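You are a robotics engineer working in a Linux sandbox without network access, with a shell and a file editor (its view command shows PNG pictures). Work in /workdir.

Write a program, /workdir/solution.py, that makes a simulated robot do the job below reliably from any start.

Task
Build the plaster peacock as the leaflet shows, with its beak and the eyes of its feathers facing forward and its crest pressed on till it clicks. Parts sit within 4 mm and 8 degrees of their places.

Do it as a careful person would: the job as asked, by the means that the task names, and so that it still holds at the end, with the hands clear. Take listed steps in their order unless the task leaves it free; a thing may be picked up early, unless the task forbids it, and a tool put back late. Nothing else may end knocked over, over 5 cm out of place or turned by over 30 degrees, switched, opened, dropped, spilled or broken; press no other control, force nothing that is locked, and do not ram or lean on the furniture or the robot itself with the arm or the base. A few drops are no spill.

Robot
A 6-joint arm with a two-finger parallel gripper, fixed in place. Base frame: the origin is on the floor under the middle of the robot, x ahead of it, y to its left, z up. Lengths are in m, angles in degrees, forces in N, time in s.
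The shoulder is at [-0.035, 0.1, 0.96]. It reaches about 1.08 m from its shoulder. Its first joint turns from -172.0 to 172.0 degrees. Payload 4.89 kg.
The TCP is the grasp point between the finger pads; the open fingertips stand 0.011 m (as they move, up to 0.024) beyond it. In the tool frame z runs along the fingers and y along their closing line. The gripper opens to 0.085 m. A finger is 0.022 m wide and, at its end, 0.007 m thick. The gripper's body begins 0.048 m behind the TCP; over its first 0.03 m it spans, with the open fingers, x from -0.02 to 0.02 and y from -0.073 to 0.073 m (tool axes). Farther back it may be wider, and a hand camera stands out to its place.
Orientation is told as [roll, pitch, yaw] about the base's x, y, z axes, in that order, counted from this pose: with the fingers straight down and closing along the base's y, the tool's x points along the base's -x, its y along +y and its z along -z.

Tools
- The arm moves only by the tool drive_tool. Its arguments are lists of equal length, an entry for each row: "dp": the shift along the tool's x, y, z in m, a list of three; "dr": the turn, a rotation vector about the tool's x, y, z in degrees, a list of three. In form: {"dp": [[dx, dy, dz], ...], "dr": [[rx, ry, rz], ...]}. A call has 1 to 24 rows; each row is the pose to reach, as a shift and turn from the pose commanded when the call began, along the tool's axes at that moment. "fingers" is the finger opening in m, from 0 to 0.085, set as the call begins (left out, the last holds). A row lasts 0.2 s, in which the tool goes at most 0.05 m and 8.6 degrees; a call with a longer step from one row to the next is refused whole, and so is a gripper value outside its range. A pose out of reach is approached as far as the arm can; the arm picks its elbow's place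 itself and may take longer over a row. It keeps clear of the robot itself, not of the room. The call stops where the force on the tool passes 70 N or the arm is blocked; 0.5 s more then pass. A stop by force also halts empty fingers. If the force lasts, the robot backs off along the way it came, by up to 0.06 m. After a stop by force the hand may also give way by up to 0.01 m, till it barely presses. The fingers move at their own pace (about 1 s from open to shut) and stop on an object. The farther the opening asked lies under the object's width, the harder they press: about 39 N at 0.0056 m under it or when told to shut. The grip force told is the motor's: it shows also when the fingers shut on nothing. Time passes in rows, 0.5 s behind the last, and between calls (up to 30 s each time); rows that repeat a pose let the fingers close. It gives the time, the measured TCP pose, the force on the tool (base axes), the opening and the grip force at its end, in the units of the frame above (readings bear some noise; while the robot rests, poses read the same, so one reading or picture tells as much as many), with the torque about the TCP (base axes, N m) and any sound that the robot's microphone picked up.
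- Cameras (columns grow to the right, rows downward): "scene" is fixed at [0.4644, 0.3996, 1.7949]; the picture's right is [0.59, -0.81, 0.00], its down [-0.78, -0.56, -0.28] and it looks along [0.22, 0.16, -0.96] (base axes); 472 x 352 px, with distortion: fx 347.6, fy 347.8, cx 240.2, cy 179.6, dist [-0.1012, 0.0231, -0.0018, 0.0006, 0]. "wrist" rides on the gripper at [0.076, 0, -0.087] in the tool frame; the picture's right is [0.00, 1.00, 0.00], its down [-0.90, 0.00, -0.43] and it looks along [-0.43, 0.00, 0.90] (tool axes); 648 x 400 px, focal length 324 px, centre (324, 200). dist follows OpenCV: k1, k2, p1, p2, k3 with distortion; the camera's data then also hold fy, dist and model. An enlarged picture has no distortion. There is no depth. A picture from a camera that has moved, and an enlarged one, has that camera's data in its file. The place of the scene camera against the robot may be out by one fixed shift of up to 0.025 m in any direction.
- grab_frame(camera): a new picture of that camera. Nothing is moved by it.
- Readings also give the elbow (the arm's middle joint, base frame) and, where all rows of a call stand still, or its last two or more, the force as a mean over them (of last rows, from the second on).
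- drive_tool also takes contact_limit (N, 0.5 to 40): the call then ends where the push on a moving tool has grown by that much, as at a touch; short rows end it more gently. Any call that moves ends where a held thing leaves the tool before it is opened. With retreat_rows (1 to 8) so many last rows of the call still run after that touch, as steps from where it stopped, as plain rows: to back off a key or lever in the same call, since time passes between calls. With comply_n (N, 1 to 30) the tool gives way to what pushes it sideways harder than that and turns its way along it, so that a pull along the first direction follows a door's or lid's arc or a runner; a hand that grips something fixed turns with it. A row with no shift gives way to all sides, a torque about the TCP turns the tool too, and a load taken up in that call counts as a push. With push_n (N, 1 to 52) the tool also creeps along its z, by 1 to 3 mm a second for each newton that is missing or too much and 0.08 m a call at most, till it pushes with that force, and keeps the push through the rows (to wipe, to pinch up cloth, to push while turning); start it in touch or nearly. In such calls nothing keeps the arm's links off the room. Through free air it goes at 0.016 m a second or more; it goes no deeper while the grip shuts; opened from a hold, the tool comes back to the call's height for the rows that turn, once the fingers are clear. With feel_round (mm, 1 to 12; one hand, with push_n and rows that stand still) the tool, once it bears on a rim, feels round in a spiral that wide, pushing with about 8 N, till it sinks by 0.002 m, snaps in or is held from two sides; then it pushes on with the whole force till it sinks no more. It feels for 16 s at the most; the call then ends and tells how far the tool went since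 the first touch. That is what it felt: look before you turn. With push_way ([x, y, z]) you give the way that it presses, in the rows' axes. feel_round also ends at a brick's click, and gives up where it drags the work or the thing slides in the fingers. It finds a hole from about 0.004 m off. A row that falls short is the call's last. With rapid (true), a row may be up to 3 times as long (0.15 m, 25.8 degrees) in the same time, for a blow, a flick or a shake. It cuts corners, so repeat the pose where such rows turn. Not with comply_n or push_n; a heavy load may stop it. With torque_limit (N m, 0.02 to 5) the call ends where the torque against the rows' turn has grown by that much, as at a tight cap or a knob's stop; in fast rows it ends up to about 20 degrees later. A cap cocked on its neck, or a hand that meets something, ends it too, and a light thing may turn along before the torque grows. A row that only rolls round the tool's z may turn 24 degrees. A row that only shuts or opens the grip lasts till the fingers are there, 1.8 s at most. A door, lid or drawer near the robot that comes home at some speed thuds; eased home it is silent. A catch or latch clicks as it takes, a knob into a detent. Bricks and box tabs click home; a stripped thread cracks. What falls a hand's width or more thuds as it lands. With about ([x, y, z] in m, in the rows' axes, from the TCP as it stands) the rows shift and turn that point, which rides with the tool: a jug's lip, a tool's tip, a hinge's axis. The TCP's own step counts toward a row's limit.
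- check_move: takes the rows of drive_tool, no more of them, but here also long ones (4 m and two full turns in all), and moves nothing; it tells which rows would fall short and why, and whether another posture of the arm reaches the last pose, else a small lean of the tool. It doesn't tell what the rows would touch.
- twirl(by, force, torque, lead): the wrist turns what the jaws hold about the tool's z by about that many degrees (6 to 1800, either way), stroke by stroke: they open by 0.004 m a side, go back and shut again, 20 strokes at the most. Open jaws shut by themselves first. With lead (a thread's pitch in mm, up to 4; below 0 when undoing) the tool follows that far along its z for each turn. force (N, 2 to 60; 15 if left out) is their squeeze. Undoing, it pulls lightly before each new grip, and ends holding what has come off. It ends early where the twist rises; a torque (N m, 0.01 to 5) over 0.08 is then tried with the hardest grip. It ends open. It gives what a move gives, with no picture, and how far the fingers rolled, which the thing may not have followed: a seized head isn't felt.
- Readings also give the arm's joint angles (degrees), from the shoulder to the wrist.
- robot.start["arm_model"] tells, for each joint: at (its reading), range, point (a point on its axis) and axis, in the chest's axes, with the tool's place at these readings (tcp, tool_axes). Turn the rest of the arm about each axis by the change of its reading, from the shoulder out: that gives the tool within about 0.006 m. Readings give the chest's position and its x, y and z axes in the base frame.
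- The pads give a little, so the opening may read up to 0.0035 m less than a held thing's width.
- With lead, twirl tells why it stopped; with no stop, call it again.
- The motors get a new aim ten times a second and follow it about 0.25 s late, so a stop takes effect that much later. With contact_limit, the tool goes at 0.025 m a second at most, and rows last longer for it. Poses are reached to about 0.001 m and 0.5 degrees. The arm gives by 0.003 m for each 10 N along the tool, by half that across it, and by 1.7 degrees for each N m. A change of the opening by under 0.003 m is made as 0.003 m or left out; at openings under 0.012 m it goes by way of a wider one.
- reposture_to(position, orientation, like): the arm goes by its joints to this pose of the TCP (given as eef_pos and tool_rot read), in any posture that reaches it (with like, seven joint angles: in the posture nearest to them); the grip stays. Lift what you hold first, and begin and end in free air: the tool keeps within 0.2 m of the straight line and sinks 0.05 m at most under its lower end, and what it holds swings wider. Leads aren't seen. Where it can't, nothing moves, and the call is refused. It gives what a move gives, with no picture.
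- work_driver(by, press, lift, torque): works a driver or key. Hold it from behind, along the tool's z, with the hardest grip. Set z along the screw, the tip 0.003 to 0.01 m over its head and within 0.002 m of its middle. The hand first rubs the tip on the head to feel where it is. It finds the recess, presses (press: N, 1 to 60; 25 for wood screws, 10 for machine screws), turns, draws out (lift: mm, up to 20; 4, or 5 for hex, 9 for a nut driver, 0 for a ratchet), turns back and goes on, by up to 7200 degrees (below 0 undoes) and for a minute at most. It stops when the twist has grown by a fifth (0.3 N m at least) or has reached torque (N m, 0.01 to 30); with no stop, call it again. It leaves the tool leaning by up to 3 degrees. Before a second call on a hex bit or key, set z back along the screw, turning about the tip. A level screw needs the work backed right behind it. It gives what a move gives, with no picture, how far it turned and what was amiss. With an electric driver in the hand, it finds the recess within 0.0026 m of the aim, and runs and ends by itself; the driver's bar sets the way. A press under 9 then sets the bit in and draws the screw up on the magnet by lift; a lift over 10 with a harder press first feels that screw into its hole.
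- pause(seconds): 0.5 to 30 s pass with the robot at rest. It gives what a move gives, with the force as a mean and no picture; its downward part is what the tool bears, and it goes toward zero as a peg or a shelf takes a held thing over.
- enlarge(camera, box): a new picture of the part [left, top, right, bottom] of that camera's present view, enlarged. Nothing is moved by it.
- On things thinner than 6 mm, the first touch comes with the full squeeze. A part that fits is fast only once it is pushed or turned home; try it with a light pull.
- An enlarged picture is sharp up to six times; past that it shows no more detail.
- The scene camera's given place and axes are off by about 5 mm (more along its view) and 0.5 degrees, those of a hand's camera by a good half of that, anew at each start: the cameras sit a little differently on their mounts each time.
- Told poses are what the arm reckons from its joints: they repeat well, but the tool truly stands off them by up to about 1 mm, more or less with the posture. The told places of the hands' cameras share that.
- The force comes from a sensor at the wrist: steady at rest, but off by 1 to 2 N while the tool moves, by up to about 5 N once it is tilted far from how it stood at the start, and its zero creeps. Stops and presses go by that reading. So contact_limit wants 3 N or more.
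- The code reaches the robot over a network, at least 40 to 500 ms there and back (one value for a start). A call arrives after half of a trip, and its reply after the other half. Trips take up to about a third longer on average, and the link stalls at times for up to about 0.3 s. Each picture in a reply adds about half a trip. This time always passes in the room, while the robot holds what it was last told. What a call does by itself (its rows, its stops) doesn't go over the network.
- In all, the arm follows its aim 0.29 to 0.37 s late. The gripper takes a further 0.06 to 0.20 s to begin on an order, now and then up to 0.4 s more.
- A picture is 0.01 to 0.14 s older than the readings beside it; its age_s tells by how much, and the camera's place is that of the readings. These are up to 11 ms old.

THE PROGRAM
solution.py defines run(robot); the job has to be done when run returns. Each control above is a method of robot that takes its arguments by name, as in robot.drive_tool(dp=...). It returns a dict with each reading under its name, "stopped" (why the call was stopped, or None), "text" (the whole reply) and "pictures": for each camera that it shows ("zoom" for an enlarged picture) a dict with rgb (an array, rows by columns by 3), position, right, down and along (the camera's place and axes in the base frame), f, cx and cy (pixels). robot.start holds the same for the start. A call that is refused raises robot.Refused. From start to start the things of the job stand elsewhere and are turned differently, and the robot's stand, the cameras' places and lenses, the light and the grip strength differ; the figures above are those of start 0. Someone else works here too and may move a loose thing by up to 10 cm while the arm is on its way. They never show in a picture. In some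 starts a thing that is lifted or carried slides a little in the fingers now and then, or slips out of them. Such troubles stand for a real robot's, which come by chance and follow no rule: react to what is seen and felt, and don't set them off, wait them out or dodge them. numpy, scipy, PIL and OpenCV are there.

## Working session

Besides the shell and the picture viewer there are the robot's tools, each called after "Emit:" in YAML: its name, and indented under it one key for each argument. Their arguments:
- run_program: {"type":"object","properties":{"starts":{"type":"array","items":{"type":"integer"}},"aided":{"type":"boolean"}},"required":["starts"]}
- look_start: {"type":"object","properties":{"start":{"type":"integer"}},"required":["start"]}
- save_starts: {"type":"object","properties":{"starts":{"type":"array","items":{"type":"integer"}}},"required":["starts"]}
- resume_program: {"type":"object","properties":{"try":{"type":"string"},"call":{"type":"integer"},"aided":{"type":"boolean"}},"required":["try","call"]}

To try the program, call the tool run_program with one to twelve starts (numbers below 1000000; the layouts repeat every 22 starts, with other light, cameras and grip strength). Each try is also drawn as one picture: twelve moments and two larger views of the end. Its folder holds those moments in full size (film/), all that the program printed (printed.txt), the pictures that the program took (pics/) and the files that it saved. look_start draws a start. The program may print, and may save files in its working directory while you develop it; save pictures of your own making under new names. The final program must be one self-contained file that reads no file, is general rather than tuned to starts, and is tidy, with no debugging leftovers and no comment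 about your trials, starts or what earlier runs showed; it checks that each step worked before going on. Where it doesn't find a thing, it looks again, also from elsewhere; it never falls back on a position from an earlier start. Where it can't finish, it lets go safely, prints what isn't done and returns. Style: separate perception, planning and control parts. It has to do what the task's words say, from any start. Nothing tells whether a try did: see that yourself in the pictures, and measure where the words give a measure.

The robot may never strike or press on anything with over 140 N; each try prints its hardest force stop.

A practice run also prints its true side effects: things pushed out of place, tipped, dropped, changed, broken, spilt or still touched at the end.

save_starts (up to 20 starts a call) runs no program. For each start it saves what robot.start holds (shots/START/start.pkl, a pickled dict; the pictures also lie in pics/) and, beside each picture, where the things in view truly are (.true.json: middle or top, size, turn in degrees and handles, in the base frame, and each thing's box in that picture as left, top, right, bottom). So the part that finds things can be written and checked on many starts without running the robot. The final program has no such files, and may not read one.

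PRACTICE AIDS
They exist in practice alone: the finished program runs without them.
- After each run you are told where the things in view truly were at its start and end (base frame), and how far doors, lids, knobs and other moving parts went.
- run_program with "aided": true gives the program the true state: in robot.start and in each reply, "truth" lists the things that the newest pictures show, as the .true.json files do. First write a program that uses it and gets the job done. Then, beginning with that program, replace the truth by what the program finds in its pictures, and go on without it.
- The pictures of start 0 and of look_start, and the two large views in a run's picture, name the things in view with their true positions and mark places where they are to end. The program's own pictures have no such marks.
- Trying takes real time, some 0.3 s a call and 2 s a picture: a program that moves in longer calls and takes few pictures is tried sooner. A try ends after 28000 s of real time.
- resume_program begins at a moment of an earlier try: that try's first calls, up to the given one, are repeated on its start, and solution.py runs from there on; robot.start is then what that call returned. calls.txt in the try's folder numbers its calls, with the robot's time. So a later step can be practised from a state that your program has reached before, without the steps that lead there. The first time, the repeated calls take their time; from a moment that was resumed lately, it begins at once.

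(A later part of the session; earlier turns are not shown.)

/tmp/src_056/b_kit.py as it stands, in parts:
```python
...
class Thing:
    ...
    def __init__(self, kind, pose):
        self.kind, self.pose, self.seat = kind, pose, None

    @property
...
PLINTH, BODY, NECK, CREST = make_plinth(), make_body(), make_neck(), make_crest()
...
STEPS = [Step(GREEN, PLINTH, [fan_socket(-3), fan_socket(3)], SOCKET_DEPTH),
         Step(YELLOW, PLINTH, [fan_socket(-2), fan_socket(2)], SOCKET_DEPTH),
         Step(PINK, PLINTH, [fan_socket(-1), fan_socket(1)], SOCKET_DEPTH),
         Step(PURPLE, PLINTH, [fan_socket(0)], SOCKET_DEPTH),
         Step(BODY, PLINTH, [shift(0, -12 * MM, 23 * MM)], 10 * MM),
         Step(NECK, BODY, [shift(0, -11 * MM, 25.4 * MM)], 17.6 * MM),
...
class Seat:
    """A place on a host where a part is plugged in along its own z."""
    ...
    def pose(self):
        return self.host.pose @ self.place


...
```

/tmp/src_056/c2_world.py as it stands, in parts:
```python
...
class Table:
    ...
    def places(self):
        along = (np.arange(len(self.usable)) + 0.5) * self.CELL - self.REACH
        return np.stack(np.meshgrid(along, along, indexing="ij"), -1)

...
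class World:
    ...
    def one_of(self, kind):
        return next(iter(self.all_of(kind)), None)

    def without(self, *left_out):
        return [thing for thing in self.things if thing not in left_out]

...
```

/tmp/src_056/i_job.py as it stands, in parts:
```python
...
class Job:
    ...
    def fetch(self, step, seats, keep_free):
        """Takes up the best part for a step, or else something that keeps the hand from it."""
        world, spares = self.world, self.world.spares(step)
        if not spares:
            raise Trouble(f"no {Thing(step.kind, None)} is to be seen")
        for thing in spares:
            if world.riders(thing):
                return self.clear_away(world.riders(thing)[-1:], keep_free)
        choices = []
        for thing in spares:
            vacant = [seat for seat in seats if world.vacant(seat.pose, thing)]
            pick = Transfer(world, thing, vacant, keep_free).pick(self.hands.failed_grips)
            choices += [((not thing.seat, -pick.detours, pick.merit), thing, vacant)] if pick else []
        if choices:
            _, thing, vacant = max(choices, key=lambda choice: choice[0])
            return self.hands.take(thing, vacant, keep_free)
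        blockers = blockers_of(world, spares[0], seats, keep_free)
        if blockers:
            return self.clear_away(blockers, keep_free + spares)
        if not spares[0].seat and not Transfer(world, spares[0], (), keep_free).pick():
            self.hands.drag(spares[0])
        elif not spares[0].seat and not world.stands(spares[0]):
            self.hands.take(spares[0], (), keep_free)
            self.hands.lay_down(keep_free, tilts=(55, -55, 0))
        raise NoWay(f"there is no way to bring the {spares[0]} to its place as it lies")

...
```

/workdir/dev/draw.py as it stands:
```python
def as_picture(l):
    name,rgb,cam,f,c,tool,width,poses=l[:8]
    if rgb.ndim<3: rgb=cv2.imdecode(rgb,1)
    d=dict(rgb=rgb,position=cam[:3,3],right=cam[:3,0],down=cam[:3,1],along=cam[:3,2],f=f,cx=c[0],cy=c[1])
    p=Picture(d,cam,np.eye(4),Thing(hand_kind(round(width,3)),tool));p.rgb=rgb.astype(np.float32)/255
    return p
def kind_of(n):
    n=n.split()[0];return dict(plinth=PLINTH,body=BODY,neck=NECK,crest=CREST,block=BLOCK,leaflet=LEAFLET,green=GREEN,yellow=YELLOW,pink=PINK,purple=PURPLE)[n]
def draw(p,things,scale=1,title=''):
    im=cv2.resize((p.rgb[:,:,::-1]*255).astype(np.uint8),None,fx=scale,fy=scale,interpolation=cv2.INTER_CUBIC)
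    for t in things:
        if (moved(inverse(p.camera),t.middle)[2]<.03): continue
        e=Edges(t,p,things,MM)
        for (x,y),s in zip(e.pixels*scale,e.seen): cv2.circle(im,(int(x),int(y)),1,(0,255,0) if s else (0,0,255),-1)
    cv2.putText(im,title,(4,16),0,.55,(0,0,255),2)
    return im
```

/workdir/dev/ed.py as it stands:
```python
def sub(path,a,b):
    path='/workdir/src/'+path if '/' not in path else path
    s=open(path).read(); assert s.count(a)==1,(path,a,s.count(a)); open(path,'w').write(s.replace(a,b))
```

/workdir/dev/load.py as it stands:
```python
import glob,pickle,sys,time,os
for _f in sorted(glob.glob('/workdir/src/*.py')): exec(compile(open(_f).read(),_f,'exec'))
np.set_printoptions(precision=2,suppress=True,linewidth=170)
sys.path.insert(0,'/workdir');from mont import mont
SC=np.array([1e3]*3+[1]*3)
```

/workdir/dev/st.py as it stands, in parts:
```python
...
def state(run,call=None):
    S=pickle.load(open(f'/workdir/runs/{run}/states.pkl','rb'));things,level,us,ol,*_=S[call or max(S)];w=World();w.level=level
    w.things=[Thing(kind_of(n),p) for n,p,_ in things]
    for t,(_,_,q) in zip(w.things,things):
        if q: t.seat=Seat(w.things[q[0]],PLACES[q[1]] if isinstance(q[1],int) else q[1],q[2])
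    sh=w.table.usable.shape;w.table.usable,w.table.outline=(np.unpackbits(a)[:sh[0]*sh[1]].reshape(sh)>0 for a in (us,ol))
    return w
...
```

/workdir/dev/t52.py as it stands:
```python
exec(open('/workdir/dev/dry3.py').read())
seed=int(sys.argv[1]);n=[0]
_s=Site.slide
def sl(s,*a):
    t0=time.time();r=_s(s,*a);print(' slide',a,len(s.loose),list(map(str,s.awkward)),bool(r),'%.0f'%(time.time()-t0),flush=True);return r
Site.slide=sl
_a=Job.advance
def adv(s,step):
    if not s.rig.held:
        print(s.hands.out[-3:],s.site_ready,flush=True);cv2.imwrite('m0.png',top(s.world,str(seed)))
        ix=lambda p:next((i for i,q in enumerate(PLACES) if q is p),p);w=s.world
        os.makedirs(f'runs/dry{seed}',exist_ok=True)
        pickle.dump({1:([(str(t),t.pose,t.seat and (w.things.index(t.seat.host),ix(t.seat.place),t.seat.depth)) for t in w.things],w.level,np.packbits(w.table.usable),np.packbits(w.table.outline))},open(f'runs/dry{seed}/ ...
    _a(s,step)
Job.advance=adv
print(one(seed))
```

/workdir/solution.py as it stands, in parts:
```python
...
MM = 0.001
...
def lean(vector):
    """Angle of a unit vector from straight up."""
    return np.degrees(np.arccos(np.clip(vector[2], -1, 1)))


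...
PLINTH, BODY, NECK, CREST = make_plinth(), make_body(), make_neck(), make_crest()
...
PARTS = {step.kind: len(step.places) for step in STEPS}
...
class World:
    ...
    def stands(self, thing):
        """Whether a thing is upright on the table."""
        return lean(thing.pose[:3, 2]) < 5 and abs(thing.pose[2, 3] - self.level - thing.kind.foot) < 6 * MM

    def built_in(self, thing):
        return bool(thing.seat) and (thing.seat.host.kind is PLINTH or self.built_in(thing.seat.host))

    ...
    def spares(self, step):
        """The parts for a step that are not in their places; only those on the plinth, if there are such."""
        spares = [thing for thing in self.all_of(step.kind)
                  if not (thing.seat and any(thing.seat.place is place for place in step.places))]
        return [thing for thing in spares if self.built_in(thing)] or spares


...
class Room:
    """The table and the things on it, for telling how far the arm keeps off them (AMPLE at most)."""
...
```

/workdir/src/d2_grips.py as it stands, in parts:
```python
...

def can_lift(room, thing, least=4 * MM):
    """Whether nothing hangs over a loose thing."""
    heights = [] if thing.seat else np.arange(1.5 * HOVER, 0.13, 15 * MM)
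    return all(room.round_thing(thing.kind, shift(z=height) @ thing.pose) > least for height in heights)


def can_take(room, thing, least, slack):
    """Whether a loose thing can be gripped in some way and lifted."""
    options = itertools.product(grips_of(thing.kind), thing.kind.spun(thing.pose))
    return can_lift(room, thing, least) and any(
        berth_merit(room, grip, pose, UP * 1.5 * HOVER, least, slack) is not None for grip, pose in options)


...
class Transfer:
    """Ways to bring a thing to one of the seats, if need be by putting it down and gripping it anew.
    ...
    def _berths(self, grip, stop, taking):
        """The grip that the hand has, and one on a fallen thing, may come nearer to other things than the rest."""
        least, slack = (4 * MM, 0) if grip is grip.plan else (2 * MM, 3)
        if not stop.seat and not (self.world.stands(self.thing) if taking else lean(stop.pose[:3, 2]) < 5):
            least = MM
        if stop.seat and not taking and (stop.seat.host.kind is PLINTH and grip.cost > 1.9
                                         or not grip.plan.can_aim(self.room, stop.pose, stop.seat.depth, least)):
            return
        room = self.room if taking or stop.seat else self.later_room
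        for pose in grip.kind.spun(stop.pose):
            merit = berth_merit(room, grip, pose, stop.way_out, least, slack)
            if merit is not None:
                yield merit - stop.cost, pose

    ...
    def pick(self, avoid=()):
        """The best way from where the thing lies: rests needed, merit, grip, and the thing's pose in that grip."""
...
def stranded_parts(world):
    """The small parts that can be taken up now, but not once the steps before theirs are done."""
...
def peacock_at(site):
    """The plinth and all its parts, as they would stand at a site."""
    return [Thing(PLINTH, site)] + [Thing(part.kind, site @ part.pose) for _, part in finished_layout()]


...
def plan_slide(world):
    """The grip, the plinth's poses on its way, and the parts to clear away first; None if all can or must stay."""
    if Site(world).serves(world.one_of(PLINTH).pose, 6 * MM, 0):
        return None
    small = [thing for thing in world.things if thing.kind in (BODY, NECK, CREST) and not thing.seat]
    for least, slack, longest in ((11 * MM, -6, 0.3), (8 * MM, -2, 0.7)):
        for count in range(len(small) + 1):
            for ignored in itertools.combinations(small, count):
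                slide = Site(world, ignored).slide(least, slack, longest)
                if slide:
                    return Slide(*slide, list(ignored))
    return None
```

View /tmp/dry_226.png

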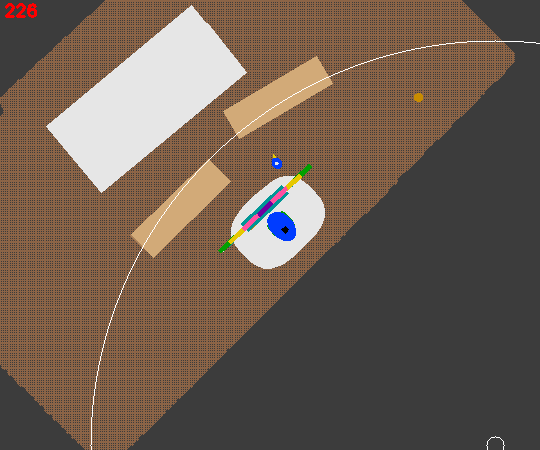

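```bash
cd /workdir && export OMP_NUM_THREADS=1 && python - <<'E'
exec(open('/workdir/dev/ed.py').read())
sub('d2_grips.py','''    small = [thing for thing in world.things if thing.kind in (BODY, NECK, CREST) and not thing.seat]
''','''    fixed = [thing for thing in world.things if thing.kind not in PARTS or world.built_in(thing)]
    small = [thing for thing in world.things if thing.kind in (BODY, NECK, CREST) and not thing.seat
             and can_take(Room(fixed, world.level), thing, MM, 0)]
''')
E
timeout 400 python dev/dry3.py "[226,240,220]"; python dev/mk.py && python dev/lint.py; wc -l solution.py; rm -rf /tmp/src_060; cp -r src /tmp/src_060; cp solution.py /tmp/final_060.py; diff /tmp/final_056.py solution.py | grep -c '^[<>]'
```

```text
226 057_start446 34s gr0.0 gr0.0 ye0.0 ye0.1 pi0.0 pi2.0 REST pi0.1 pu0.1 MOVEbo bo0.1 MOVEne <no way to take it> <> <> <> FAIL
240 058_start460 46s SLIDE102 gr0.0 gr0.6 ye0.0 ye0.2 pi0.0 pi0.1 pu0.1 MOVEbo <no way to take it> SLIDE52 bo1.4 REST bo0.1 MOVEne ne0.0 MOVEcr cr0.2 views 5
220 057_start440 53s bo0.0 REST SLIDE-46 cr0.1 REST gr0.4 gr0.0 REST gr0.3 ye0.0 ye0.1 pi0.0 pi0.0 pu0.1 MOVEbo bo1.1 MOVEne ne1.6 MOVEcr cr0.1 views 8
unused def run
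undefined set()
long [] lines 2657
[]
2657 solution.py
98
```

```bash
cd /workdir && export OMP_NUM_THREADS=1 && timeout 200 python dev/t52.py 226 | tail -n 9; cat > dev/t54.py <<'E'
exec(open('/workdir/dev/st.py').read())
w=state('dry226');t=w.one_of(NECK);kf=peacock_at(w.one_of(PLINTH).pose);room=Room(w.without(t),w.level)
print(t.middle*1e3,can_lift(room,t),can_take(room,t,4*MM,0),can_take(room,t,MM,0),plan_slide(w),stranded_parts(w))
seats=[Seat(w.one_of(BODY),STEPS[5].places[0],STEPS[5].depth)]
print(Transfer(w,t,seats,kf).pick(),Transfer(w,t,(),kf).pick())
E
python dev/t54.py
```

```text
 slide (0.011, -6, 0.3) 5 ['neck'] False 1
 slide (0.011, -6, 0.3) 4 [] True 0
['MOVEne', '<no way to take it>', '<>'] False
 slide (0.011, -6, 0.3) 5 ['neck'] False 0
 slide (0.011, -6, 0.3) 4 [] True 0
['<no way to take it>', '<>', '<>'] False
 slide (0.011, -6, 0.3) 5 ['neck'] False 0
 slide (0.011, -6, 0.3) 4 [] True 0
226 057_start446 31s gr0.0 gr0.0 ye0.0 ye0.1 pi0.0 pi2.0 REST pi0.1 pu0.1 MOVEbo bo0.1 MOVEne <no way to take it> <> <> <> FAIL
[692.05 486.95 784.76] True False True Slide(grip=None, poses=[array([[ 0.69,  0.72, -0.  ,  0.56],
       [-0.72,  0.69, -0.  ,  0.48],
       [ 0.  ,  0.  ,  1.  ,  0.74],
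       [ 0.  ,  0.  ,  0.  ,  1.  ]])], blockers=[<__main__.Thing object at 0x7f8591f1ff20>]) []
None None
```

```bash
cd /workdir && export OMP_NUM_THREADS=1 && python - <<'E'
exec(open('/workdir/dev/ed.py').read())
sub('b_kit.py','''        self.kind, self.pose, self.seat = kind, pose, None
''','''        self.kind, self.pose, self.seat, self.hemmed_in = kind, pose, None, False
''')
sub('d2_grips.py','''def can_lift(room, thing, least=4 * MM):''','''def leeway(world, thing):
    """How far the hand keeps off other things when it takes this one; less where that is fallen or hemmed in."""
    return 4 * MM if thing.seat or (world.stands(thing) and not thing.hemmed_in) else MM


def can_lift(room, thing, least=4 * MM):''')
sub('d2_grips.py','''        """The grip that the hand has, and one on a fallen thing, may come nearer to other things than the rest."""
        least, slack = (4 * MM, 0) if grip is grip.plan else (2 * MM, 3)
        if not stop.seat and not (self.world.stands(self.thing) if taking else lean(stop.pose[:3, 2]) < 5):
            least = MM
''','''        """The grip that the hand has, and one on a lying thing, may come nearer to other things than the rest."""
        least, slack = (4 * MM, 0) if grip is grip.plan else (2 * MM, 3)
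        if taking:
            least = leeway(self.world, self.thing)
        elif not stop.seat and lean(stop.pose[:3, 2]) >= 5:
            least = MM
''')
sub('d2_grips.py','''thing, MM, 0)]''','''thing, leeway(world, thing), 0)]''')
sub('i_job.py','''        if not spares[0].seat and not Transfer(world, spares[0], (), keep_free).pick():
''','''        if world.stands(spares[0]) and not spares[0].seat and not spares[0].hemmed_in:
            spares[0].hemmed_in = True
            return self.fetch(step, seats, keep_free)
        if not spares[0].seat and not Transfer(world, spares[0], (), keep_free).pick():
''')
E
timeout 400 python dev/dry3.py "[226,240]"; python dev/dry2.py "[66,3]"; python dev/mk.py && python dev/lint.py; rm -rf /tmp/src_060; cp -r src /tmp/src_060; cp solution.py /tmp/final_060.py
```

```text
226 057_start446 43s gr0.0 gr0.0 ye0.0 ye0.1 pi0.0 pi2.0 REST pi0.1 pu0.1 MOVEbo bo0.1 MOVEne <no way to take it> ne1.4 REST ne0.0 MOVEcr cr0.1 views 8
240 058_start460 40s SLIDE102 gr0.0 gr0.6 ye0.0 ye0.2 pi0.0 pi0.1 pu0.1 MOVEbo <no way to take it> SLIDE52 bo1.4 REST bo0.1 MOVEne ne0.0 MOVEcr cr0.2 views 5
66 057_start440 93s gr0.0 <no way to bring the green feath> bo0.7 REST SLIDE-36 gr0.6 ye0.1 ye0.2 pi0.0 pi0.2 pu0.1 bo0.1 ne0.0 cr0.2 views 8
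3 057_start443 21s gr0.0 gr0.2 ye0.0 ye0.0 pi0.0 pi0.0 pu0.1 bo0.1 ne0.0 cr0.1 views 7
unused def run
undefined set()
long [] lines 2667
[]
```

Emit:
run_program:
  starts: [1034,1035,1036,1037,1038,1039,1040,1041,1042,1043,1044,1048]
  aided: false

```text
start 1034: the program ran to its end; ended at 701 s after 358 calls; force stops 0; side effects: none; picture: runs/060_start1034/film.png
truly, at the start (base frame, m): peacock plinth middle [0.581, 0.662, 0.788], turned -147.0 degrees; peacock body middle [0.485, 0.512, 0.761], turned -152.0 degrees; peacock neck middle [0.914, 0.384, 0.784], turned -160.0 degrees; green tail feather middle [0.363, 0.737, 0.81], turned -51.0 degrees; yellow tail feather middle [0.701, 0.405, 0.81], turned -47.0 degrees; pink tail feather middle [0.287, 0.83, 0.81], turned -51.0 degrees; purple tail feather middle [0.742, 0.361, 0.81], turned -47.0 degrees; pink tail feather middle [0.66, 0.449, 0.81], turned -47.0 degrees; yellow tail feather middle [0.401, 0.691, 0.81], turned -51.0 degrees; green tail feather middle [0.325, 0.784, 0.81], turned -51.0 degrees; peacock crest middle [0.749, 0.622, 0.749], turned 162.0 degrees; drying block middle [0.344, 0.761, 0.755], turned -51.0 degrees
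truly, at the end (base frame, m): peacock plinth middle [0.549, 0.633, 0.788], turned -40.0 degrees; peacock body middle [0.541, 0.624, 0.784], turned -40.0 degrees; peacock neck middle [0.53, 0.61, 0.832], turned -41.0 degrees; green tail feather middle [0.51, 0.721, 0.821], turned -40.0 degrees; yellow tail feather middle [0.626, 0.623, 0.848], turned -40.0 degrees; pink tail feather middle [0.549, 0.689, 0.866], turned -40.0 degrees; purple tail feather middle [0.576, 0.666, 0.872], turned -40.0 degrees; pink tail feather middle [0.604, 0.642, 0.866], turned -40.0 degrees; yellow tail feather middle [0.527, 0.708, 0.848], turned -40.0 degrees; green tail feather middle [0.642, 0.61, 0.821], turned -40.0 degrees; peacock crest middle [0.534, 0.615, 0.879], turned -60.0 degrees
The peacock is built.

start 1035: the program ran to its end; ended at 906 s after 429 calls; force stops 0; side effects: none; picture: runs/060_start1035/film.png
truly, at the start (base frame, m): peacock plinth middle [0.538, 0.635, 0.788], turned 55.0 degrees; peacock body middle [0.273, 0.686, 0.761], turned -19.0 degrees; peacock neck middle [0.398, 0.479, 0.784], turned -66.0 degrees; green tail feather middle [0.376, 0.78, 0.81], turned -79.0 degrees; yellow tail feather middle [0.811, 0.419, 0.81], turned -38.0 degrees; pink tail feather middle [0.353, 0.898, 0.81], turned -79.0 degrees; purple tail feather middle [0.859, 0.382, 0.81], turned -38.0 degrees; pink tail feather middle [0.764, 0.457, 0.81], turned -38.0 degrees; yellow tail feather middle [0.387, 0.721, 0.81], turned -79.0 degrees; green tail feather middle [0.365, 0.839, 0.81], turned -79.0 degrees; peacock crest middle [0.558, 0.473, 0.749], turned 68.0 degrees
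truly, at the end (base frame, m): peacock plinth middle [0.467, 0.589, 0.788], turned -3.0 degrees; peacock body middle [0.466, 0.577, 0.784], turned -3.0 degrees; peacock neck middle [0.465, 0.56, 0.832], turned -2.0 degrees; green tail feather middle [0.555, 0.626, 0.821], turned -3.0 degrees; yellow tail feather middle [0.534, 0.628, 0.848], turned -3.0 degrees; pink tail feather middle [0.505, 0.629, 0.866], turned -3.0 degrees; purple tail feather middle [0.47, 0.63, 0.872], turned -2.0 degrees; pink tail feather middle [0.433, 0.633, 0.866], turned -3.0 degrees; yellow tail feather middle [0.404, 0.634, 0.848], turned -3.0 degrees; green tail feather middle [0.383, 0.636, 0.821], turned -3.0 degrees; peacock crest middle [0.466, 0.566, 0.879], turned 35.0 degrees
The peacock is built.

start 1036: the program ran to its end; ended at 846 s after 425 calls; force stops 0; side effects: none; picture: runs/060_start1036/film.png
truly, at the start (base frame, m): peacock plinth middle [0.545, 0.68, 0.788], turned -55.0 degrees; peacock body middle [0.291, 0.667, 0.761], turned -163.0 degrees; peacock neck middle [0.629, 0.406, 0.784], turned -179.0 degrees; green tail feather middle [0.361, 0.855, 0.81], turned -66.0 degrees; yellow tail feather middle [0.75, 0.45, 0.81], turned -71.0 degrees; pink tail feather middle [0.312, 0.964, 0.81], turned -66.0 degrees; purple tail feather middle [0.77, 0.393, 0.81], turned -71.0 degrees; pink tail feather middle [0.731, 0.506, 0.81], turned -71.0 degrees; yellow tail feather middle [0.386, 0.8, 0.81], turned -66.0 degrees; green tail feather middle [0.337, 0.909, 0.81], turned -66.0 degrees; peacock crest middle [0.449, 0.543, 0.749], turned -47.0 degrees
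truly, at the end (base frame, m): peacock plinth middle [0.543, 0.651, 0.788], turned -36.0 degrees; peacock body middle [0.537, 0.642, 0.784], turned -36.0 degrees; peacock neck middle [0.526, 0.628, 0.832], turned -36.0 degrees; green tail feather middle [0.498, 0.736, 0.821], turned -36.0 degrees; yellow tail feather middle [0.621, 0.647, 0.848], turned -36.0 degrees; pink tail feather middle [0.597, 0.664, 0.866], turned -36.0 degrees; purple tail feather middle [0.566, 0.684, 0.872], turned -36.0 degrees; pink tail feather middle [0.539, 0.706, 0.866], turned -36.0 degrees; yellow tail feather middle [0.515, 0.724, 0.848], turned -36.0 degrees; green tail feather middle [0.638, 0.634, 0.821], turned -36.0 degrees; peacock crest middle [0.53, 0.633, 0.879], turned 98.0 degrees
The peacock is built.

start 1037: the program ran to its end; ended at 645 s after 329 calls; force stops 0; side effects: none; picture: runs/060_start1037/film.png
truly, at the start (base frame, m): peacock plinth middle [0.459, 0.601, 0.788], turned -45.0 degrees; peacock body middle [0.434, 0.433, 0.761], turned -113.0 degrees; peacock neck middle [0.572, 0.376, 0.784], turned -83.0 degrees; green tail feather middle [0.353, 0.843, 0.81], turned -20.0 degrees; yellow tail feather middle [0.751, 0.475, 0.81], turned -37.0 degrees; pink tail feather middle [0.24, 0.884, 0.81], turned -20.0 degrees; purple tail feather middle [0.798, 0.438, 0.81], turned -37.0 degrees; pink tail feather middle [0.703, 0.511, 0.81], turned -37.0 degrees; yellow tail feather middle [0.409, 0.822, 0.81], turned -20.0 degrees; green tail feather middle [0.296, 0.863, 0.81], turned -20.0 degrees; peacock crest middle [0.54, 0.428, 0.749], turned -114.0 degrees
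truly, at the end (base frame, m): peacock plinth middle [0.46, 0.601, 0.788], turned -45.0 degrees; peacock body middle [0.452, 0.593, 0.784], turned -45.0 degrees; peacock neck middle [0.44, 0.582, 0.832], turned -45.0 degrees; green tail feather middle [0.551, 0.57, 0.821], turned -45.0 degrees; yellow tail feather middle [0.444, 0.677, 0.848], turned -45.0 degrees; pink tail feather middle [0.515, 0.605, 0.866], turned -45.0 degrees; purple tail feather middle [0.49, 0.631, 0.872], turned -45.0 degrees; pink tail feather middle [0.464, 0.656, 0.866], turned -45.0 degrees; yellow tail feather middle [0.536, 0.585, 0.848], turned -45.0 degrees; green tail feather middle [0.429, 0.692, 0.821], turned -45.0 degrees; peacock crest middle [0.444, 0.586, 0.879], turned -22.0 degrees
The peacock is built.

start 1038: the program ran to its end; ended at 730 s after 375 calls; force stops 0; side effects: none; picture: runs/060_start1038/film.png
truly, at the start (base frame, m): peacock plinth middle [0.46, 0.598, 0.788], turned 43.0 degrees; peacock body middle [0.239, 0.748, 0.761], turned -91.0 degrees; peacock neck middle [0.435, 0.383, 0.784], turned 86.0 degrees; green tail feather middle [0.381, 0.79, 0.81], turned -54.0 degrees; yellow tail feather middle [0.663, 0.366, 0.81], turned -48.0 degrees; pink tail feather middle [0.311, 0.887, 0.81], turned -54.0 degrees; purple tail feather middle [0.703, 0.321, 0.81], turned -48.0 degrees; pink tail feather middle [0.623, 0.41, 0.81], turned -48.0 degrees; yellow tail feather middle [0.417, 0.742, 0.81], turned -54.0 degrees; green tail feather middle [0.346, 0.839, 0.81], turned -54.0 degrees; peacock crest middle [0.24, 0.609, 0.749], turned 65.0 degrees
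truly, at the end (base frame, m): peacock plinth middle [0.435, 0.57, 0.788], turned 13.0 degrees; peacock body middle [0.438, 0.559, 0.784], turned 13.0 degrees; peacock neck middle [0.442, 0.542, 0.832], turned 13.0 degrees; green tail feather middle [0.342, 0.591, 0.821], turned 13.0 degrees; yellow tail feather middle [0.363, 0.596, 0.848], turned 13.0 degrees; pink tail feather middle [0.391, 0.603, 0.866], turned 13.0 degrees; purple tail feather middle [0.426, 0.611, 0.872], turned 12.0 degrees; pink tail feather middle [0.461, 0.619, 0.866], turned 13.0 degrees; yellow tail feather middle [0.49, 0.625, 0.848], turned 13.0 degrees; green tail feather middle [0.51, 0.63, 0.821], turned 13.0 degrees; peacock crest middle [0.441, 0.548, 0.879], turned -132.0 degrees
The peacock is built.

start 1039: the program ran to its end; ended at 779 s after 361 calls; force stops 0; side effects: none; picture: runs/060_start1039/film.png
truly, at the start (base frame, m): peacock plinth middle [0.542, 0.672, 0.788], turned -137.0 degrees; peacock body middle [0.308, 0.94, 0.761], turned -81.0 degrees; peacock neck middle [0.699, 0.357, 0.784], turned -35.0 degrees; green tail feather middle [0.289, 0.77, 0.81], turned -33.0 degrees; yellow tail feather middle [0.734, 0.465, 0.81], turned -47.0 degrees; pink tail feather middle [0.188, 0.834, 0.81], turned -33.0 degrees; purple tail feather middle [0.775, 0.422, 0.81], turned -47.0 degrees; pink tail feather middle [0.693, 0.509, 0.81], turned -47.0 degrees; yellow tail feather middle [0.339, 0.737, 0.81], turned -33.0 degrees; green tail feather middle [0.238, 0.802, 0.81], turned -33.0 degrees; peacock crest middle [0.574, 0.427, 0.749], turned -33.0 degrees; drying block middle [0.263, 0.786, 0.755], turned -33.0 degrees
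truly, at the end (base frame, m): peacock plinth middle [0.483, 0.612, 0.788], turned -178.0 degrees; peacock body middle [0.483, 0.624, 0.784], turned -177.0 degrees; peacock neck middle [0.482, 0.641, 0.832], turned -177.0 degrees; green tail feather middle [0.571, 0.575, 0.821], turned -178.0 degrees; yellow tail feather middle [0.55, 0.573, 0.848], turned -178.0 degrees; pink tail feather middle [0.449, 0.569, 0.866], turned -178.0 degrees; purple tail feather middle [0.485, 0.572, 0.872], turned -178.0 degrees; pink tail feather middle [0.521, 0.572, 0.866], turned -178.0 degrees; yellow tail feather middle [0.42, 0.568, 0.848], turned -178.0 degrees; green tail feather middle [0.399, 0.567, 0.821], turned -178.0 degrees; peacock crest middle [0.482, 0.635, 0.879], turned -60.0 degrees
The peacock is built.

start 1040: the program ran to its end; ended at 623 s after 336 calls; force stops 0; side effects: none; picture: runs/060_start1040/film.png
truly, at the start (base frame, m): peacock plinth middle [0.479, 0.537, 0.788], turned -46.0 degrees; peacock body middle [0.247, 0.754, 0.761], turned -62.0 degrees; peacock neck middle [0.617, 0.444, 0.784], turned 26.0 degrees; green tail feather middle [0.532, 0.731, 0.81], turned -46.0 degrees; yellow tail feather middle [0.774, 0.511, 0.81], turned -59.0 degrees; pink tail feather middle [0.448, 0.817, 0.81], turned -46.0 degrees; purple tail feather middle [0.805, 0.46, 0.81], turned -59.0 degrees; pink tail feather middle [0.744, 0.563, 0.81], turned -59.0 degrees; yellow tail feather middle [0.574, 0.688, 0.81], turned -46.0 degrees; green tail feather middle [0.49, 0.774, 0.81], turned -46.0 degrees; peacock crest middle [0.839, 0.307, 0.749], turned 90.0 degrees
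truly, at the end (base frame, m): peacock plinth middle [0.479, 0.537, 0.788], turned -46.0 degrees; peacock body middle [0.471, 0.53, 0.784], turned -45.0 degrees; peacock neck middle [0.458, 0.517, 0.832], turned -46.0 degrees; green tail feather middle [0.449, 0.629, 0.821], turned -46.0 degrees; yellow tail feather middle [0.554, 0.52, 0.848], turned -46.0 degrees; pink tail feather middle [0.534, 0.541, 0.866], turned -46.0 degrees; purple tail feather middle [0.51, 0.568, 0.872], turned -46.0 degrees; pink tail feather middle [0.484, 0.592, 0.866], turned -46.0 degrees; yellow tail feather middle [0.464, 0.613, 0.848], turned -46.0 degrees; green tail feather middle [0.569, 0.504, 0.821], turned -46.0 degrees; peacock crest middle [0.463, 0.522, 0.879], turned 105.0 degrees
The peacock is built.

start 1041: the program ran to its end; ended at 1330 s after 564 calls; force stops 0; side effects: none; picture: runs/060_start1041/film.png
truly, at the start (base frame, m): peacock plinth middle [0.635, 0.64, 0.788], turned -45.0 degrees; peacock body middle [0.502, 0.576, 0.761], turned 36.0 degrees; peacock neck middle [0.582, 0.797, 0.784], turned 75.0 degrees; green tail feather middle [0.42, 0.812, 0.81], turned -45.0 degrees; yellow tail feather middle [0.787, 0.405, 0.81], turned -39.0 degrees; pink tail feather middle [0.336, 0.897, 0.81], turned -45.0 degrees; purple tail feather middle [0.834, 0.368, 0.81], turned -39.0 degrees; pink tail feather middle [0.74, 0.443, 0.81], turned -39.0 degrees; yellow tail feather middle [0.462, 0.769, 0.81], turned -45.0 degrees; green tail feather middle [0.378, 0.855, 0.81], turned -45.0 degrees; peacock crest middle [0.6, 0.499, 0.749], turned -144.0 degrees
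truly, at the end (base frame, m): peacock plinth middle [0.517, 0.61, 0.788], turned -25.0 degrees; peacock body middle [0.512, 0.6, 0.784], turned -25.0 degrees; peacock neck middle [0.505, 0.584, 0.832], turned -25.0 degrees; green tail feather middle [0.456, 0.684, 0.821], turned -25.0 degrees; yellow tail feather middle [0.475, 0.675, 0.848], turned -25.0 degrees; pink tail feather middle [0.567, 0.634, 0.866], turned -25.0 degrees; purple tail feather middle [0.534, 0.648, 0.872], turned -24.0 degrees; pink tail feather middle [0.502, 0.664, 0.866], turned -25.0 degrees; yellow tail feather middle [0.593, 0.621, 0.848], turned -25.0 degrees; green tail feather middle [0.613, 0.612, 0.821], turned -25.0 degrees; peacock crest middle [0.507, 0.589, 0.879], turned 146.0 degrees
Trouble: the body has slipped out of the fingers.
Trouble: there is no way to take the neck.
The neck has been moved.
The peacock is built.

start 1042: the program ran to its end; ended at 989 s after 408 calls; force stops 0; side effects: none; picture: runs/060_start1042/film.png
truly, at the start (base frame, m): peacock plinth middle [0.569, 0.575, 0.788], turned -54.0 degrees; peacock body middle [0.467, 0.478, 0.761], turned -139.0 degrees; peacock neck middle [0.801, 0.482, 0.749], turned 149.0 degrees; green tail feather middle [0.39, 0.739, 0.81], turned -50.0 degrees; yellow tail feather middle [0.788, 0.374, 0.81], turned -38.0 degrees; pink tail feather middle [0.312, 0.83, 0.81], turned -50.0 degrees; purple tail feather middle [0.836, 0.337, 0.81], turned -38.0 degrees; pink tail feather middle [0.741, 0.411, 0.81], turned -38.0 degrees; yellow tail feather middle [0.429, 0.693, 0.81], turned -50.0 degrees; green tail feather middle [0.351, 0.784, 0.81], turned -50.0 degrees;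 peacock crest middle [0.741, 0.266, 0.749], turned -104.0 degrees; drying block middle [0.37, 0.761, 0.755], turned -50.0 degrees
truly, at the end (base frame, m): peacock plinth middle [0.57, 0.574, 0.788], turned -54.0 degrees; peacock body middle [0.561, 0.568, 0.784], turned -55.0 degrees; peacock neck middle [0.547, 0.558, 0.832], turned -54.0 degrees; green tail feather middle [0.553, 0.669, 0.821], turned -54.0 degrees; yellow tail feather middle [0.565, 0.652, 0.848], turned -54.0 degrees; pink tail feather middle [0.626, 0.57, 0.866], turned -54.0 degrees; purple tail feather middle [0.604, 0.599, 0.872], turned -53.0 degrees; pink tail feather middle [0.583, 0.628, 0.866], turned -54.0 degrees; yellow tail feather middle [0.643, 0.547, 0.848], turned -54.0 degrees; green tail feather middle [0.655, 0.529, 0.821], turned -54.0 degrees; peacock crest middle [0.552, 0.561, 0.879], turned -173.0 degrees
The peacock is built.

start 1043: the program ran to its end; ended at 1008 s after 388 calls; force stops 0; side effects: none; picture: runs/060_start1043/film.png
truly, at the start (base frame, m): peacock plinth middle [0.521, 0.653, 0.788], turned -139.0 degrees; peacock body middle [0.43, 0.895, 0.761], turned -95.0 degrees; peacock neck middle [0.458, 0.488, 0.784], turned -100.0 degrees; green tail feather middle [0.317, 0.742, 0.81], turned -21.0 degrees; yellow tail feather middle [0.774, 0.508, 0.81], turned -17.0 degrees; pink tail feather middle [0.204, 0.784, 0.81], turned -21.0 degrees; purple tail feather middle [0.831, 0.49, 0.81], turned -17.0 degrees; pink tail feather middle [0.717, 0.527, 0.81], turned -17.0 degrees; yellow tail feather middle [0.373, 0.721, 0.81], turned -21.0 degrees; green tail feather middle [0.26, 0.763, 0.81], turned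 -21.0 degrees; peacock crest middle [0.518, 0.427, 0.749], turned -168.0 degrees; drying block middle [0.288, 0.752, 0.755], turned -21.0 degrees
truly, at the end (base frame, m): peacock plinth middle [0.517, 0.623, 0.788], turned 173.0 degrees; peacock body middle [0.518, 0.634, 0.784], turned 174.0 degrees; peacock neck middle [0.52, 0.651, 0.832], turned 175.0 degrees; green tail feather middle [0.598, 0.572, 0.821], turned 173.0 degrees; yellow tail feather middle [0.576, 0.574, 0.848], turned 173.0 degrees; pink tail feather middle [0.476, 0.586, 0.866], turned 173.0 degrees; purple tail feather middle [0.511, 0.581, 0.872], turned 173.0 degrees; pink tail feather middle [0.547, 0.577, 0.866], turned 173.0 degrees; yellow tail feather middle [0.447, 0.589, 0.848], turned 173.0 degrees; green tail feather middle [0.426, 0.592, 0.821], turned 173.0 degrees; peacock crest middle [0.52, 0.645, 0.879], turned 158.0 degrees
The peacock is built.

start 1044: the program ran to its end; ended at 881 s after 420 calls; force stops 0; side effects: none; picture: runs/060_start1044/film.png
truly, at the start (base frame, m): peacock plinth middle [0.532, 0.596, 0.788], turned -137.0 degrees; peacock body middle [0.416, 0.444, 0.761], turned -35.0 degrees; peacock neck middle [0.83, 0.335, 0.784], turned -78.0 degrees; green tail feather middle [0.353, 0.704, 0.81], turned -30.0 degrees; yellow tail feather middle [0.632, 0.338, 0.81], turned -54.0 degrees; pink tail feather middle [0.249, 0.765, 0.81], turned -30.0 degrees; purple tail feather middle [0.668, 0.29, 0.81], turned -54.0 degrees; pink tail feather middle [0.597, 0.387, 0.81], turned -54.0 degrees; yellow tail feather middle [0.404, 0.673, 0.81], turned -30.0 degrees; green tail feather middle [0.301, 0.734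, 0.81], turned -30.0 degrees; peacock crest middle [0.656, 0.444, 0.749], turned -21.0 degrees
truly, at the end (base frame, m): peacock plinth middle [0.547, 0.582, 0.788], turned 179.0 degrees; peacock body middle [0.547, 0.594, 0.784], turned 179.0 degrees; peacock neck middle [0.547, 0.611, 0.832], turned 180.0 degrees; green tail feather middle [0.633, 0.538, 0.821], turned 179.0 degrees; yellow tail feather middle [0.611, 0.539, 0.848], turned 179.0 degrees; pink tail feather middle [0.51, 0.541, 0.866], turned 179.0 degrees; purple tail feather middle [0.546, 0.54, 0.872], turned 179.0 degrees; pink tail feather middle [0.582, 0.539, 0.866], turned 179.0 degrees; yellow tail feather middle [0.481, 0.541, 0.848], turned 179.0 degrees; green tail feather middle [0.46, 0.542, 0.821], turned 179.0 degrees; peacock crest middle [0.547, 0.605, 0.879], turned 31.0 degrees
The peacock is built.

start 1048: the program ran to its end; ended at 1004 s after 516 calls; force stops 0; side effects: none; picture: runs/060_start1048/film.png
truly, at the start (base frame, m): peacock plinth middle [0.531, 0.759, 0.788], turned -43.0 degrees; peacock body middle [0.39, 0.695, 0.761], turned 78.0 degrees; peacock neck middle [0.718, 0.476, 0.784], turned -110.0 degrees; green tail feather middle [0.292, 0.847, 0.81], turned -30.0 degrees; yellow tail feather middle [0.78, 0.547, 0.81], turned -49.0 degrees; pink tail feather middle [0.188, 0.907, 0.81], turned -30.0 degrees; purple tail feather middle [0.82, 0.502, 0.81], turned -49.0 degrees; pink tail feather middle [0.74, 0.592, 0.81], turned -49.0 degrees; yellow tail feather middle [0.344, 0.818, 0.81], turned -30.0 degrees; green tail feather middle [0.24, 0.877, 0.81], turned -30.0 degrees; peacock crest middle [0.652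, 0.683, 0.749], turned -8.0 degrees
truly, at the end (base frame, m): peacock plinth middle [0.547, 0.625, 0.788], turned -45.0 degrees; peacock body middle [0.538, 0.617, 0.784], turned -46.0 degrees; peacock neck middle [0.526, 0.606, 0.832], turned -46.0 degrees; green tail feather middle [0.515, 0.716, 0.821], turned -45.0 degrees; yellow tail feather middle [0.531, 0.701, 0.848], turned -45.0 degrees; pink tail feather middle [0.551, 0.68, 0.866], turned -45.0 degrees; purple tail feather middle [0.576, 0.655, 0.872], turned -45.0 degrees; pink tail feather middle [0.602, 0.629, 0.866], turned -45.0 degrees; yellow tail feather middle [0.622, 0.609, 0.848], turned -45.0 degrees; green tail feather middle [0.637, 0.593, 0.821], turned -45.0 degrees; peacock crest middle [0.53, 0.61, 0.879], turned -160.0 degrees
The peacock is built.
```

```bash
cd /workdir && export OMP_NUM_THREADS=1 && cat dev/endcheck.py; cmp solution.py /tmp/final_060.py && echo same
```

```text
"""Usage: python dev/endcheck.py < lines 'start | plinth x y z yaw | name x y z yaw | ...' ; nominal middles from the kit."""
import sys,re
exec(open('/workdir/solution.py').read())
def mid(k):
    p=np.vstack([q.points for q in k.pieces]); return (p.min(0)+p.max(0))/2
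for line in sys.stdin:
    if not line.strip(): continue
    s,*items=[x.split() for x in line.split('|')]
    v={}
    for it in items: v.setdefault(it[0],[]).append(np.array(list(map(float,it[1:]))))
    p=v['plinth'][0]; P=standing(p[0],p[1],.74,p[3]); poses={PLINTH:P}; out=[]
    for st in STEPS:
        name=st.kind.name if st.kind.name!='feather' else st.kind.paint
        for pl in st.places:
            pose=poses[st.host]@pl; poses[st.kind]=pose
            m=moved(pose,mid(st.kind))
            o=min(v[name],key=lambda o:np.linalg.norm(o[:3]-m))
            dy=(o[3]-p[3]+180)%360-180
            out.append(f"{name[:2]} {np.linalg.norm(o[:3]-m)*1000:.1f}"+("" if name=='crest' else f"/{abs(dy):.0f}"))
    print(s[0],'  '.join(out))
same
```

View /workdir/runs/060_start1041/film.png

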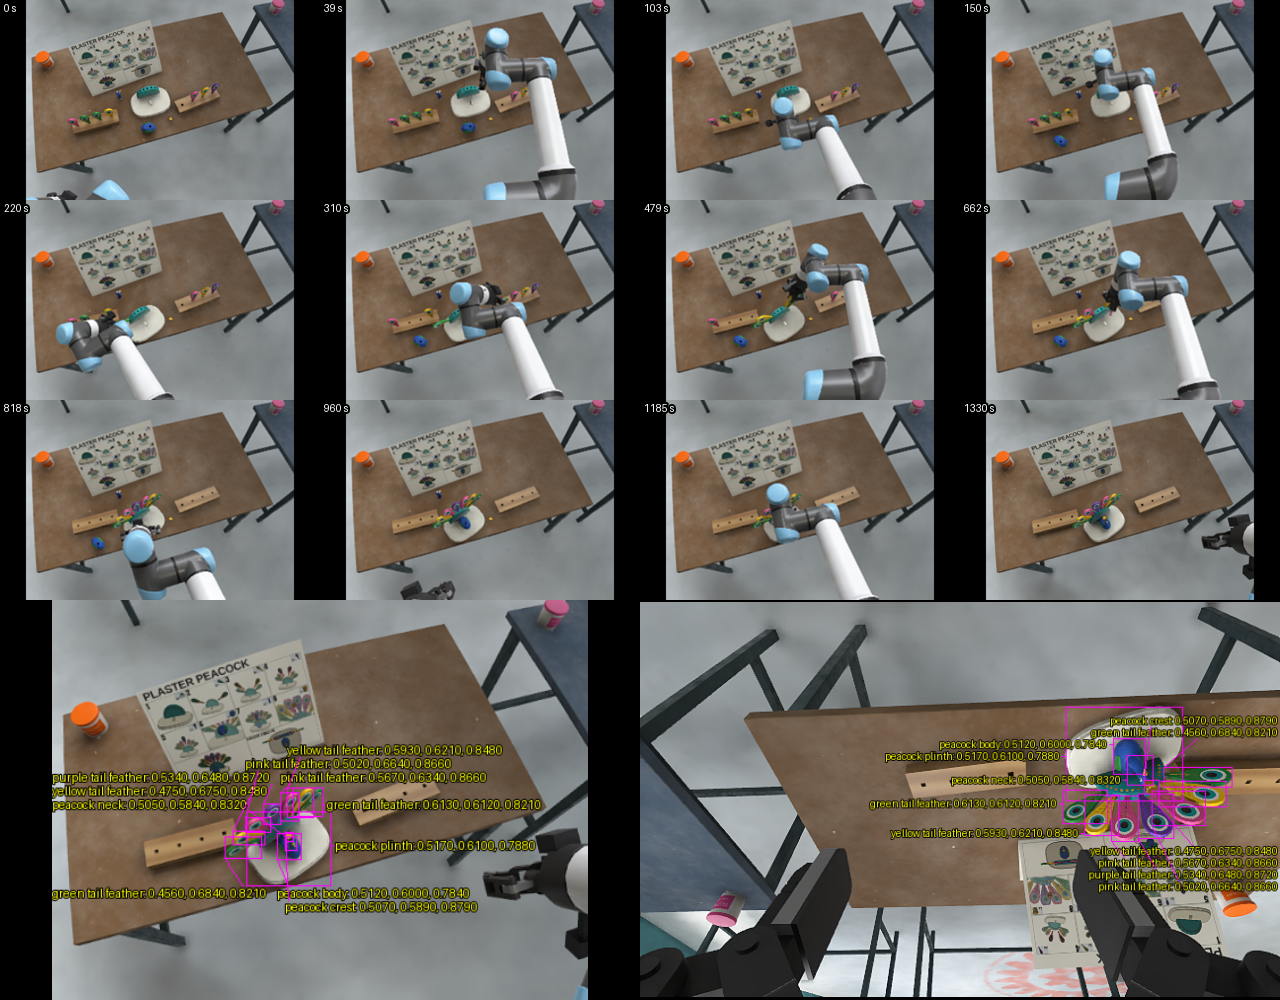

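```bash
cd /workdir && export OMP_NUM_THREADS=1 && python dev/endcheck.py <<'E'
1034|plinth .549 .633 .788 -40|body .541 .624 .784 -40|neck .53 .61 .832 -41|green .51 .721 .821 -40|yellow .626 .623 .848 -40|pink .549 .689 .866 -40|purple .576 .666 .872 -40|pink .604 .642 .866 -40|yellow .527 .708 .848 -40|green .642 .61 .821 -40|crest .534 .615 .879 0
1035|plinth .467 .589 .788 -3|body .466 .577 .784 -3|neck .465 .56 .832 -2|green .555 .626 .821 -3|yellow .534 .628 .848 -3|pink .505 .629 .866 -3|purple .47 .63 .872 -2|pink .433 .633 .866 -3|yellow .404 .634 .848 -3|green .383 .636 .821 -3|crest .466 .566 .879 0
1036|plinth .543 .651 .788 -36|body .537 .642 .784 -36|neck .526 .628 .832 -36|green .498 .736 .821 -36|yellow .621 .647 .848 -36|pink .597 .664 .866 -36|purple .566 .684 .872 -36|pink .539 .706 .866 -36|yellow .515 .724 .848 -36|green .638 .634 .821 -36|crest .53 .633 .879 0
1037|plinth .46 .601 .788 -45|body .452 .593 .784 -45|neck .44 .582 .832 -45|green .551 .57 .821 -45|yellow .444 .677 .848 -45|pink .515 .605 .866 -45|purple .49 .631 .872 -45|pink .464 .656 .866 -45|yellow .536 .585 .848 -45|green .429 .692 .821 -45|crest .444 .586 .879 0
1038|plinth .435 .57 .788 13|body .438 .559 .784 13|neck .442 .542 .832 13|green .342 .591 .821 13|yellow .363 .596 .848 13|pink .391 .603 .866 13|purple .426 .611 .872 12|pink .461 .619 .866 13|yellow .49 .625 .848 13|green .51 .63 .821 13|crest .441 .548 .879 0
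1039|plinth .483 .612 .788 -178|body .483 .624 .784 -177|neck .482 .641 .832 -177|green .571 .575 .821 -178|yellow .55 .573 .848 -178|pink .449 .569 .866 -178|purple .485 .572 .872 -178|pink .521 .572 .866 -178|yellow .42 .568 .848 -178|green .399 .567 .821 -178|crest .482 .635 .879 0
1040|plinth .479 .537 .788 -46|body .471 .53 .784 -45|neck .458 .517 .832 -46|green .449 .629 .821 -46|yellow .554 .52 .848 -46|pink .534 .541 .866 -46|purple .51 .568 .872 -46|pink .484 .592 .866 -46|yellow .464 .613 .848 -46|green .569 .504 .821 -46|crest .463 .522 .879 0
1041|plinth .517 .61 .788 -25|body .512 .6 .784 -25|neck .505 .584 .832 -25|green .456 .684 .821 -25|yellow .475 .675 .848 -25|pink .567 .634 .866 -25|purple .534 .648 .872 -24|pink .502 .664 .866 -25|yellow .593 .621 .848 -25|green .613 .612 .821 -25|crest .507 .589 .879 0
1042|plinth .57 .574 .788 -54|body .561 .568 .784 -55|neck .547 .558 .832 -54|green .553 .669 .821 -54|yellow .565 .652 .848 -54|pink .626 .57 .866 -54|purple .604 .599 .872 -53|pink .583 .628 .866 -54|yellow .643 .547 .848 -54|green .655 .529 .821 -54|crest .552 .561 .879 0
1043|plinth .517 .623 .788 173|body .518 .634 .784 174|neck .52 .651 .832 175|green .598 .572 .821 173|yellow .576 .574 .848 173|pink .476 .586 .866 173|purple .511 .581 .872 173|pink .547 .577 .866 173|yellow .447 .589 .848 173|green .426 .592 .821 173|crest .52 .645 .879 0
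1044|plinth .547 .582 .788 179|body .547 .594 .784 179|neck .547 .611 .832 180|green .633 .538 .821 179|yellow .611 .539 .848 179|pink .51 .541 .866 179|purple .546 .54 .872 179|pink .582 .539 .866 179|yellow .481 .541 .848 179|green .46 .542 .821 179|crest .547 .605 .879 0
1048|plinth .547 .625 .788 -45|body .538 .617 .784 -46|neck .526 .606 .832 -46|green .515 .716 .821 -45|yellow .531 .701 .848 -45|pink .551 .68 .866 -45|purple .576 .655 .872 -45|pink .602 .629 .866 -45|yellow .622 .609 .848 -45|green .637 .593 .821 -45|crest .53 .61 .879 0
E
```

```text
1034 gr 2.6/0  gr 2.4/0  ye 2.9/0  ye 2.7/0  pi 2.8/0  pi 2.9/0  pu 1.1/0  bo 0.6/0  ne 1.0/1  cr 0.4
1035 gr 2.6/0  gr 2.3/0  ye 2.5/0  ye 2.3/0  pi 2.8/0  pi 2.4/0  pu 1.0/1  bo 0.6/0  ne 0.8/1  cr 0.2
1036 gr 2.6/0  gr 2.8/0  ye 2.9/0  ye 2.8/0  pi 2.1/0  pi 2.6/0  pu 1.6/0  bo 1.4/0  ne 0.8/0  cr 0.8
1037 gr 2.6/0  gr 2.6/0  ye 2.4/0  ye 2.4/0  pi 2.5/0  pi 2.5/0  pu 0.8/0  bo 0.8/0  ne 1.8/0  cr 1.3
1038 gr 2.3/0  gr 2.6/0  ye 1.7/0  ye 3.2/0  pi 2.0/0  pi 2.8/0  pu 0.5/1  bo 0.9/0  ne 0.9/0  cr 0.9
1039 gr 3.1/0  gr 2.1/0  ye 2.8/0  ye 1.9/0  pi 3.1/0  pi 2.0/0  pu 1.7/0  bo 0.7/1  ne 0.7/1  cr 0.2
1040 gr 3.0/0  gr 2.4/0  ye 2.4/0  ye 1.8/0  pi 2.6/0  pi 1.9/0  pu 2.3/0  bo 1.6/1  ne 0.7/0  cr 1.1
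1041 gr 2.6/0  gr 2.5/0  ye 2.8/0  ye 1.7/0  pi 3.0/0  pi 2.1/0  pu 0.7/1  bo 1.0/0  ne 0.8/0  cr 0.3
1042 gr 2.8/0  gr 2.6/0  ye 3.2/0  ye 2.6/0  pi 2.6/0  pi 2.9/0  pu 0.6/1  bo 1.4/1  ne 1.4/0  cr 0.8
1043 gr 2.8/0  gr 2.6/0  ye 1.9/0  ye 2.6/0  pi 1.9/0  pi 2.7/0  pu 1.1/0  bo 1.1/1  ne 1.2/2  cr 0.9
1044 gr 2.9/0  gr 2.5/0  ye 2.1/0  ye 2.6/0  pi 2.3/0  pi 2.8/0  pu 0.4/0  bo 0.5/0  ne 0.8/1  cr 0.4
1048 gr 2.9/0  gr 2.5/0  ye 2.4/0  ye 1.7/0  pi 2.5/0  pi 2.5/0  pu 0.7/0  bo 0.9/1  ne 1.7/1  cr 1.5
```

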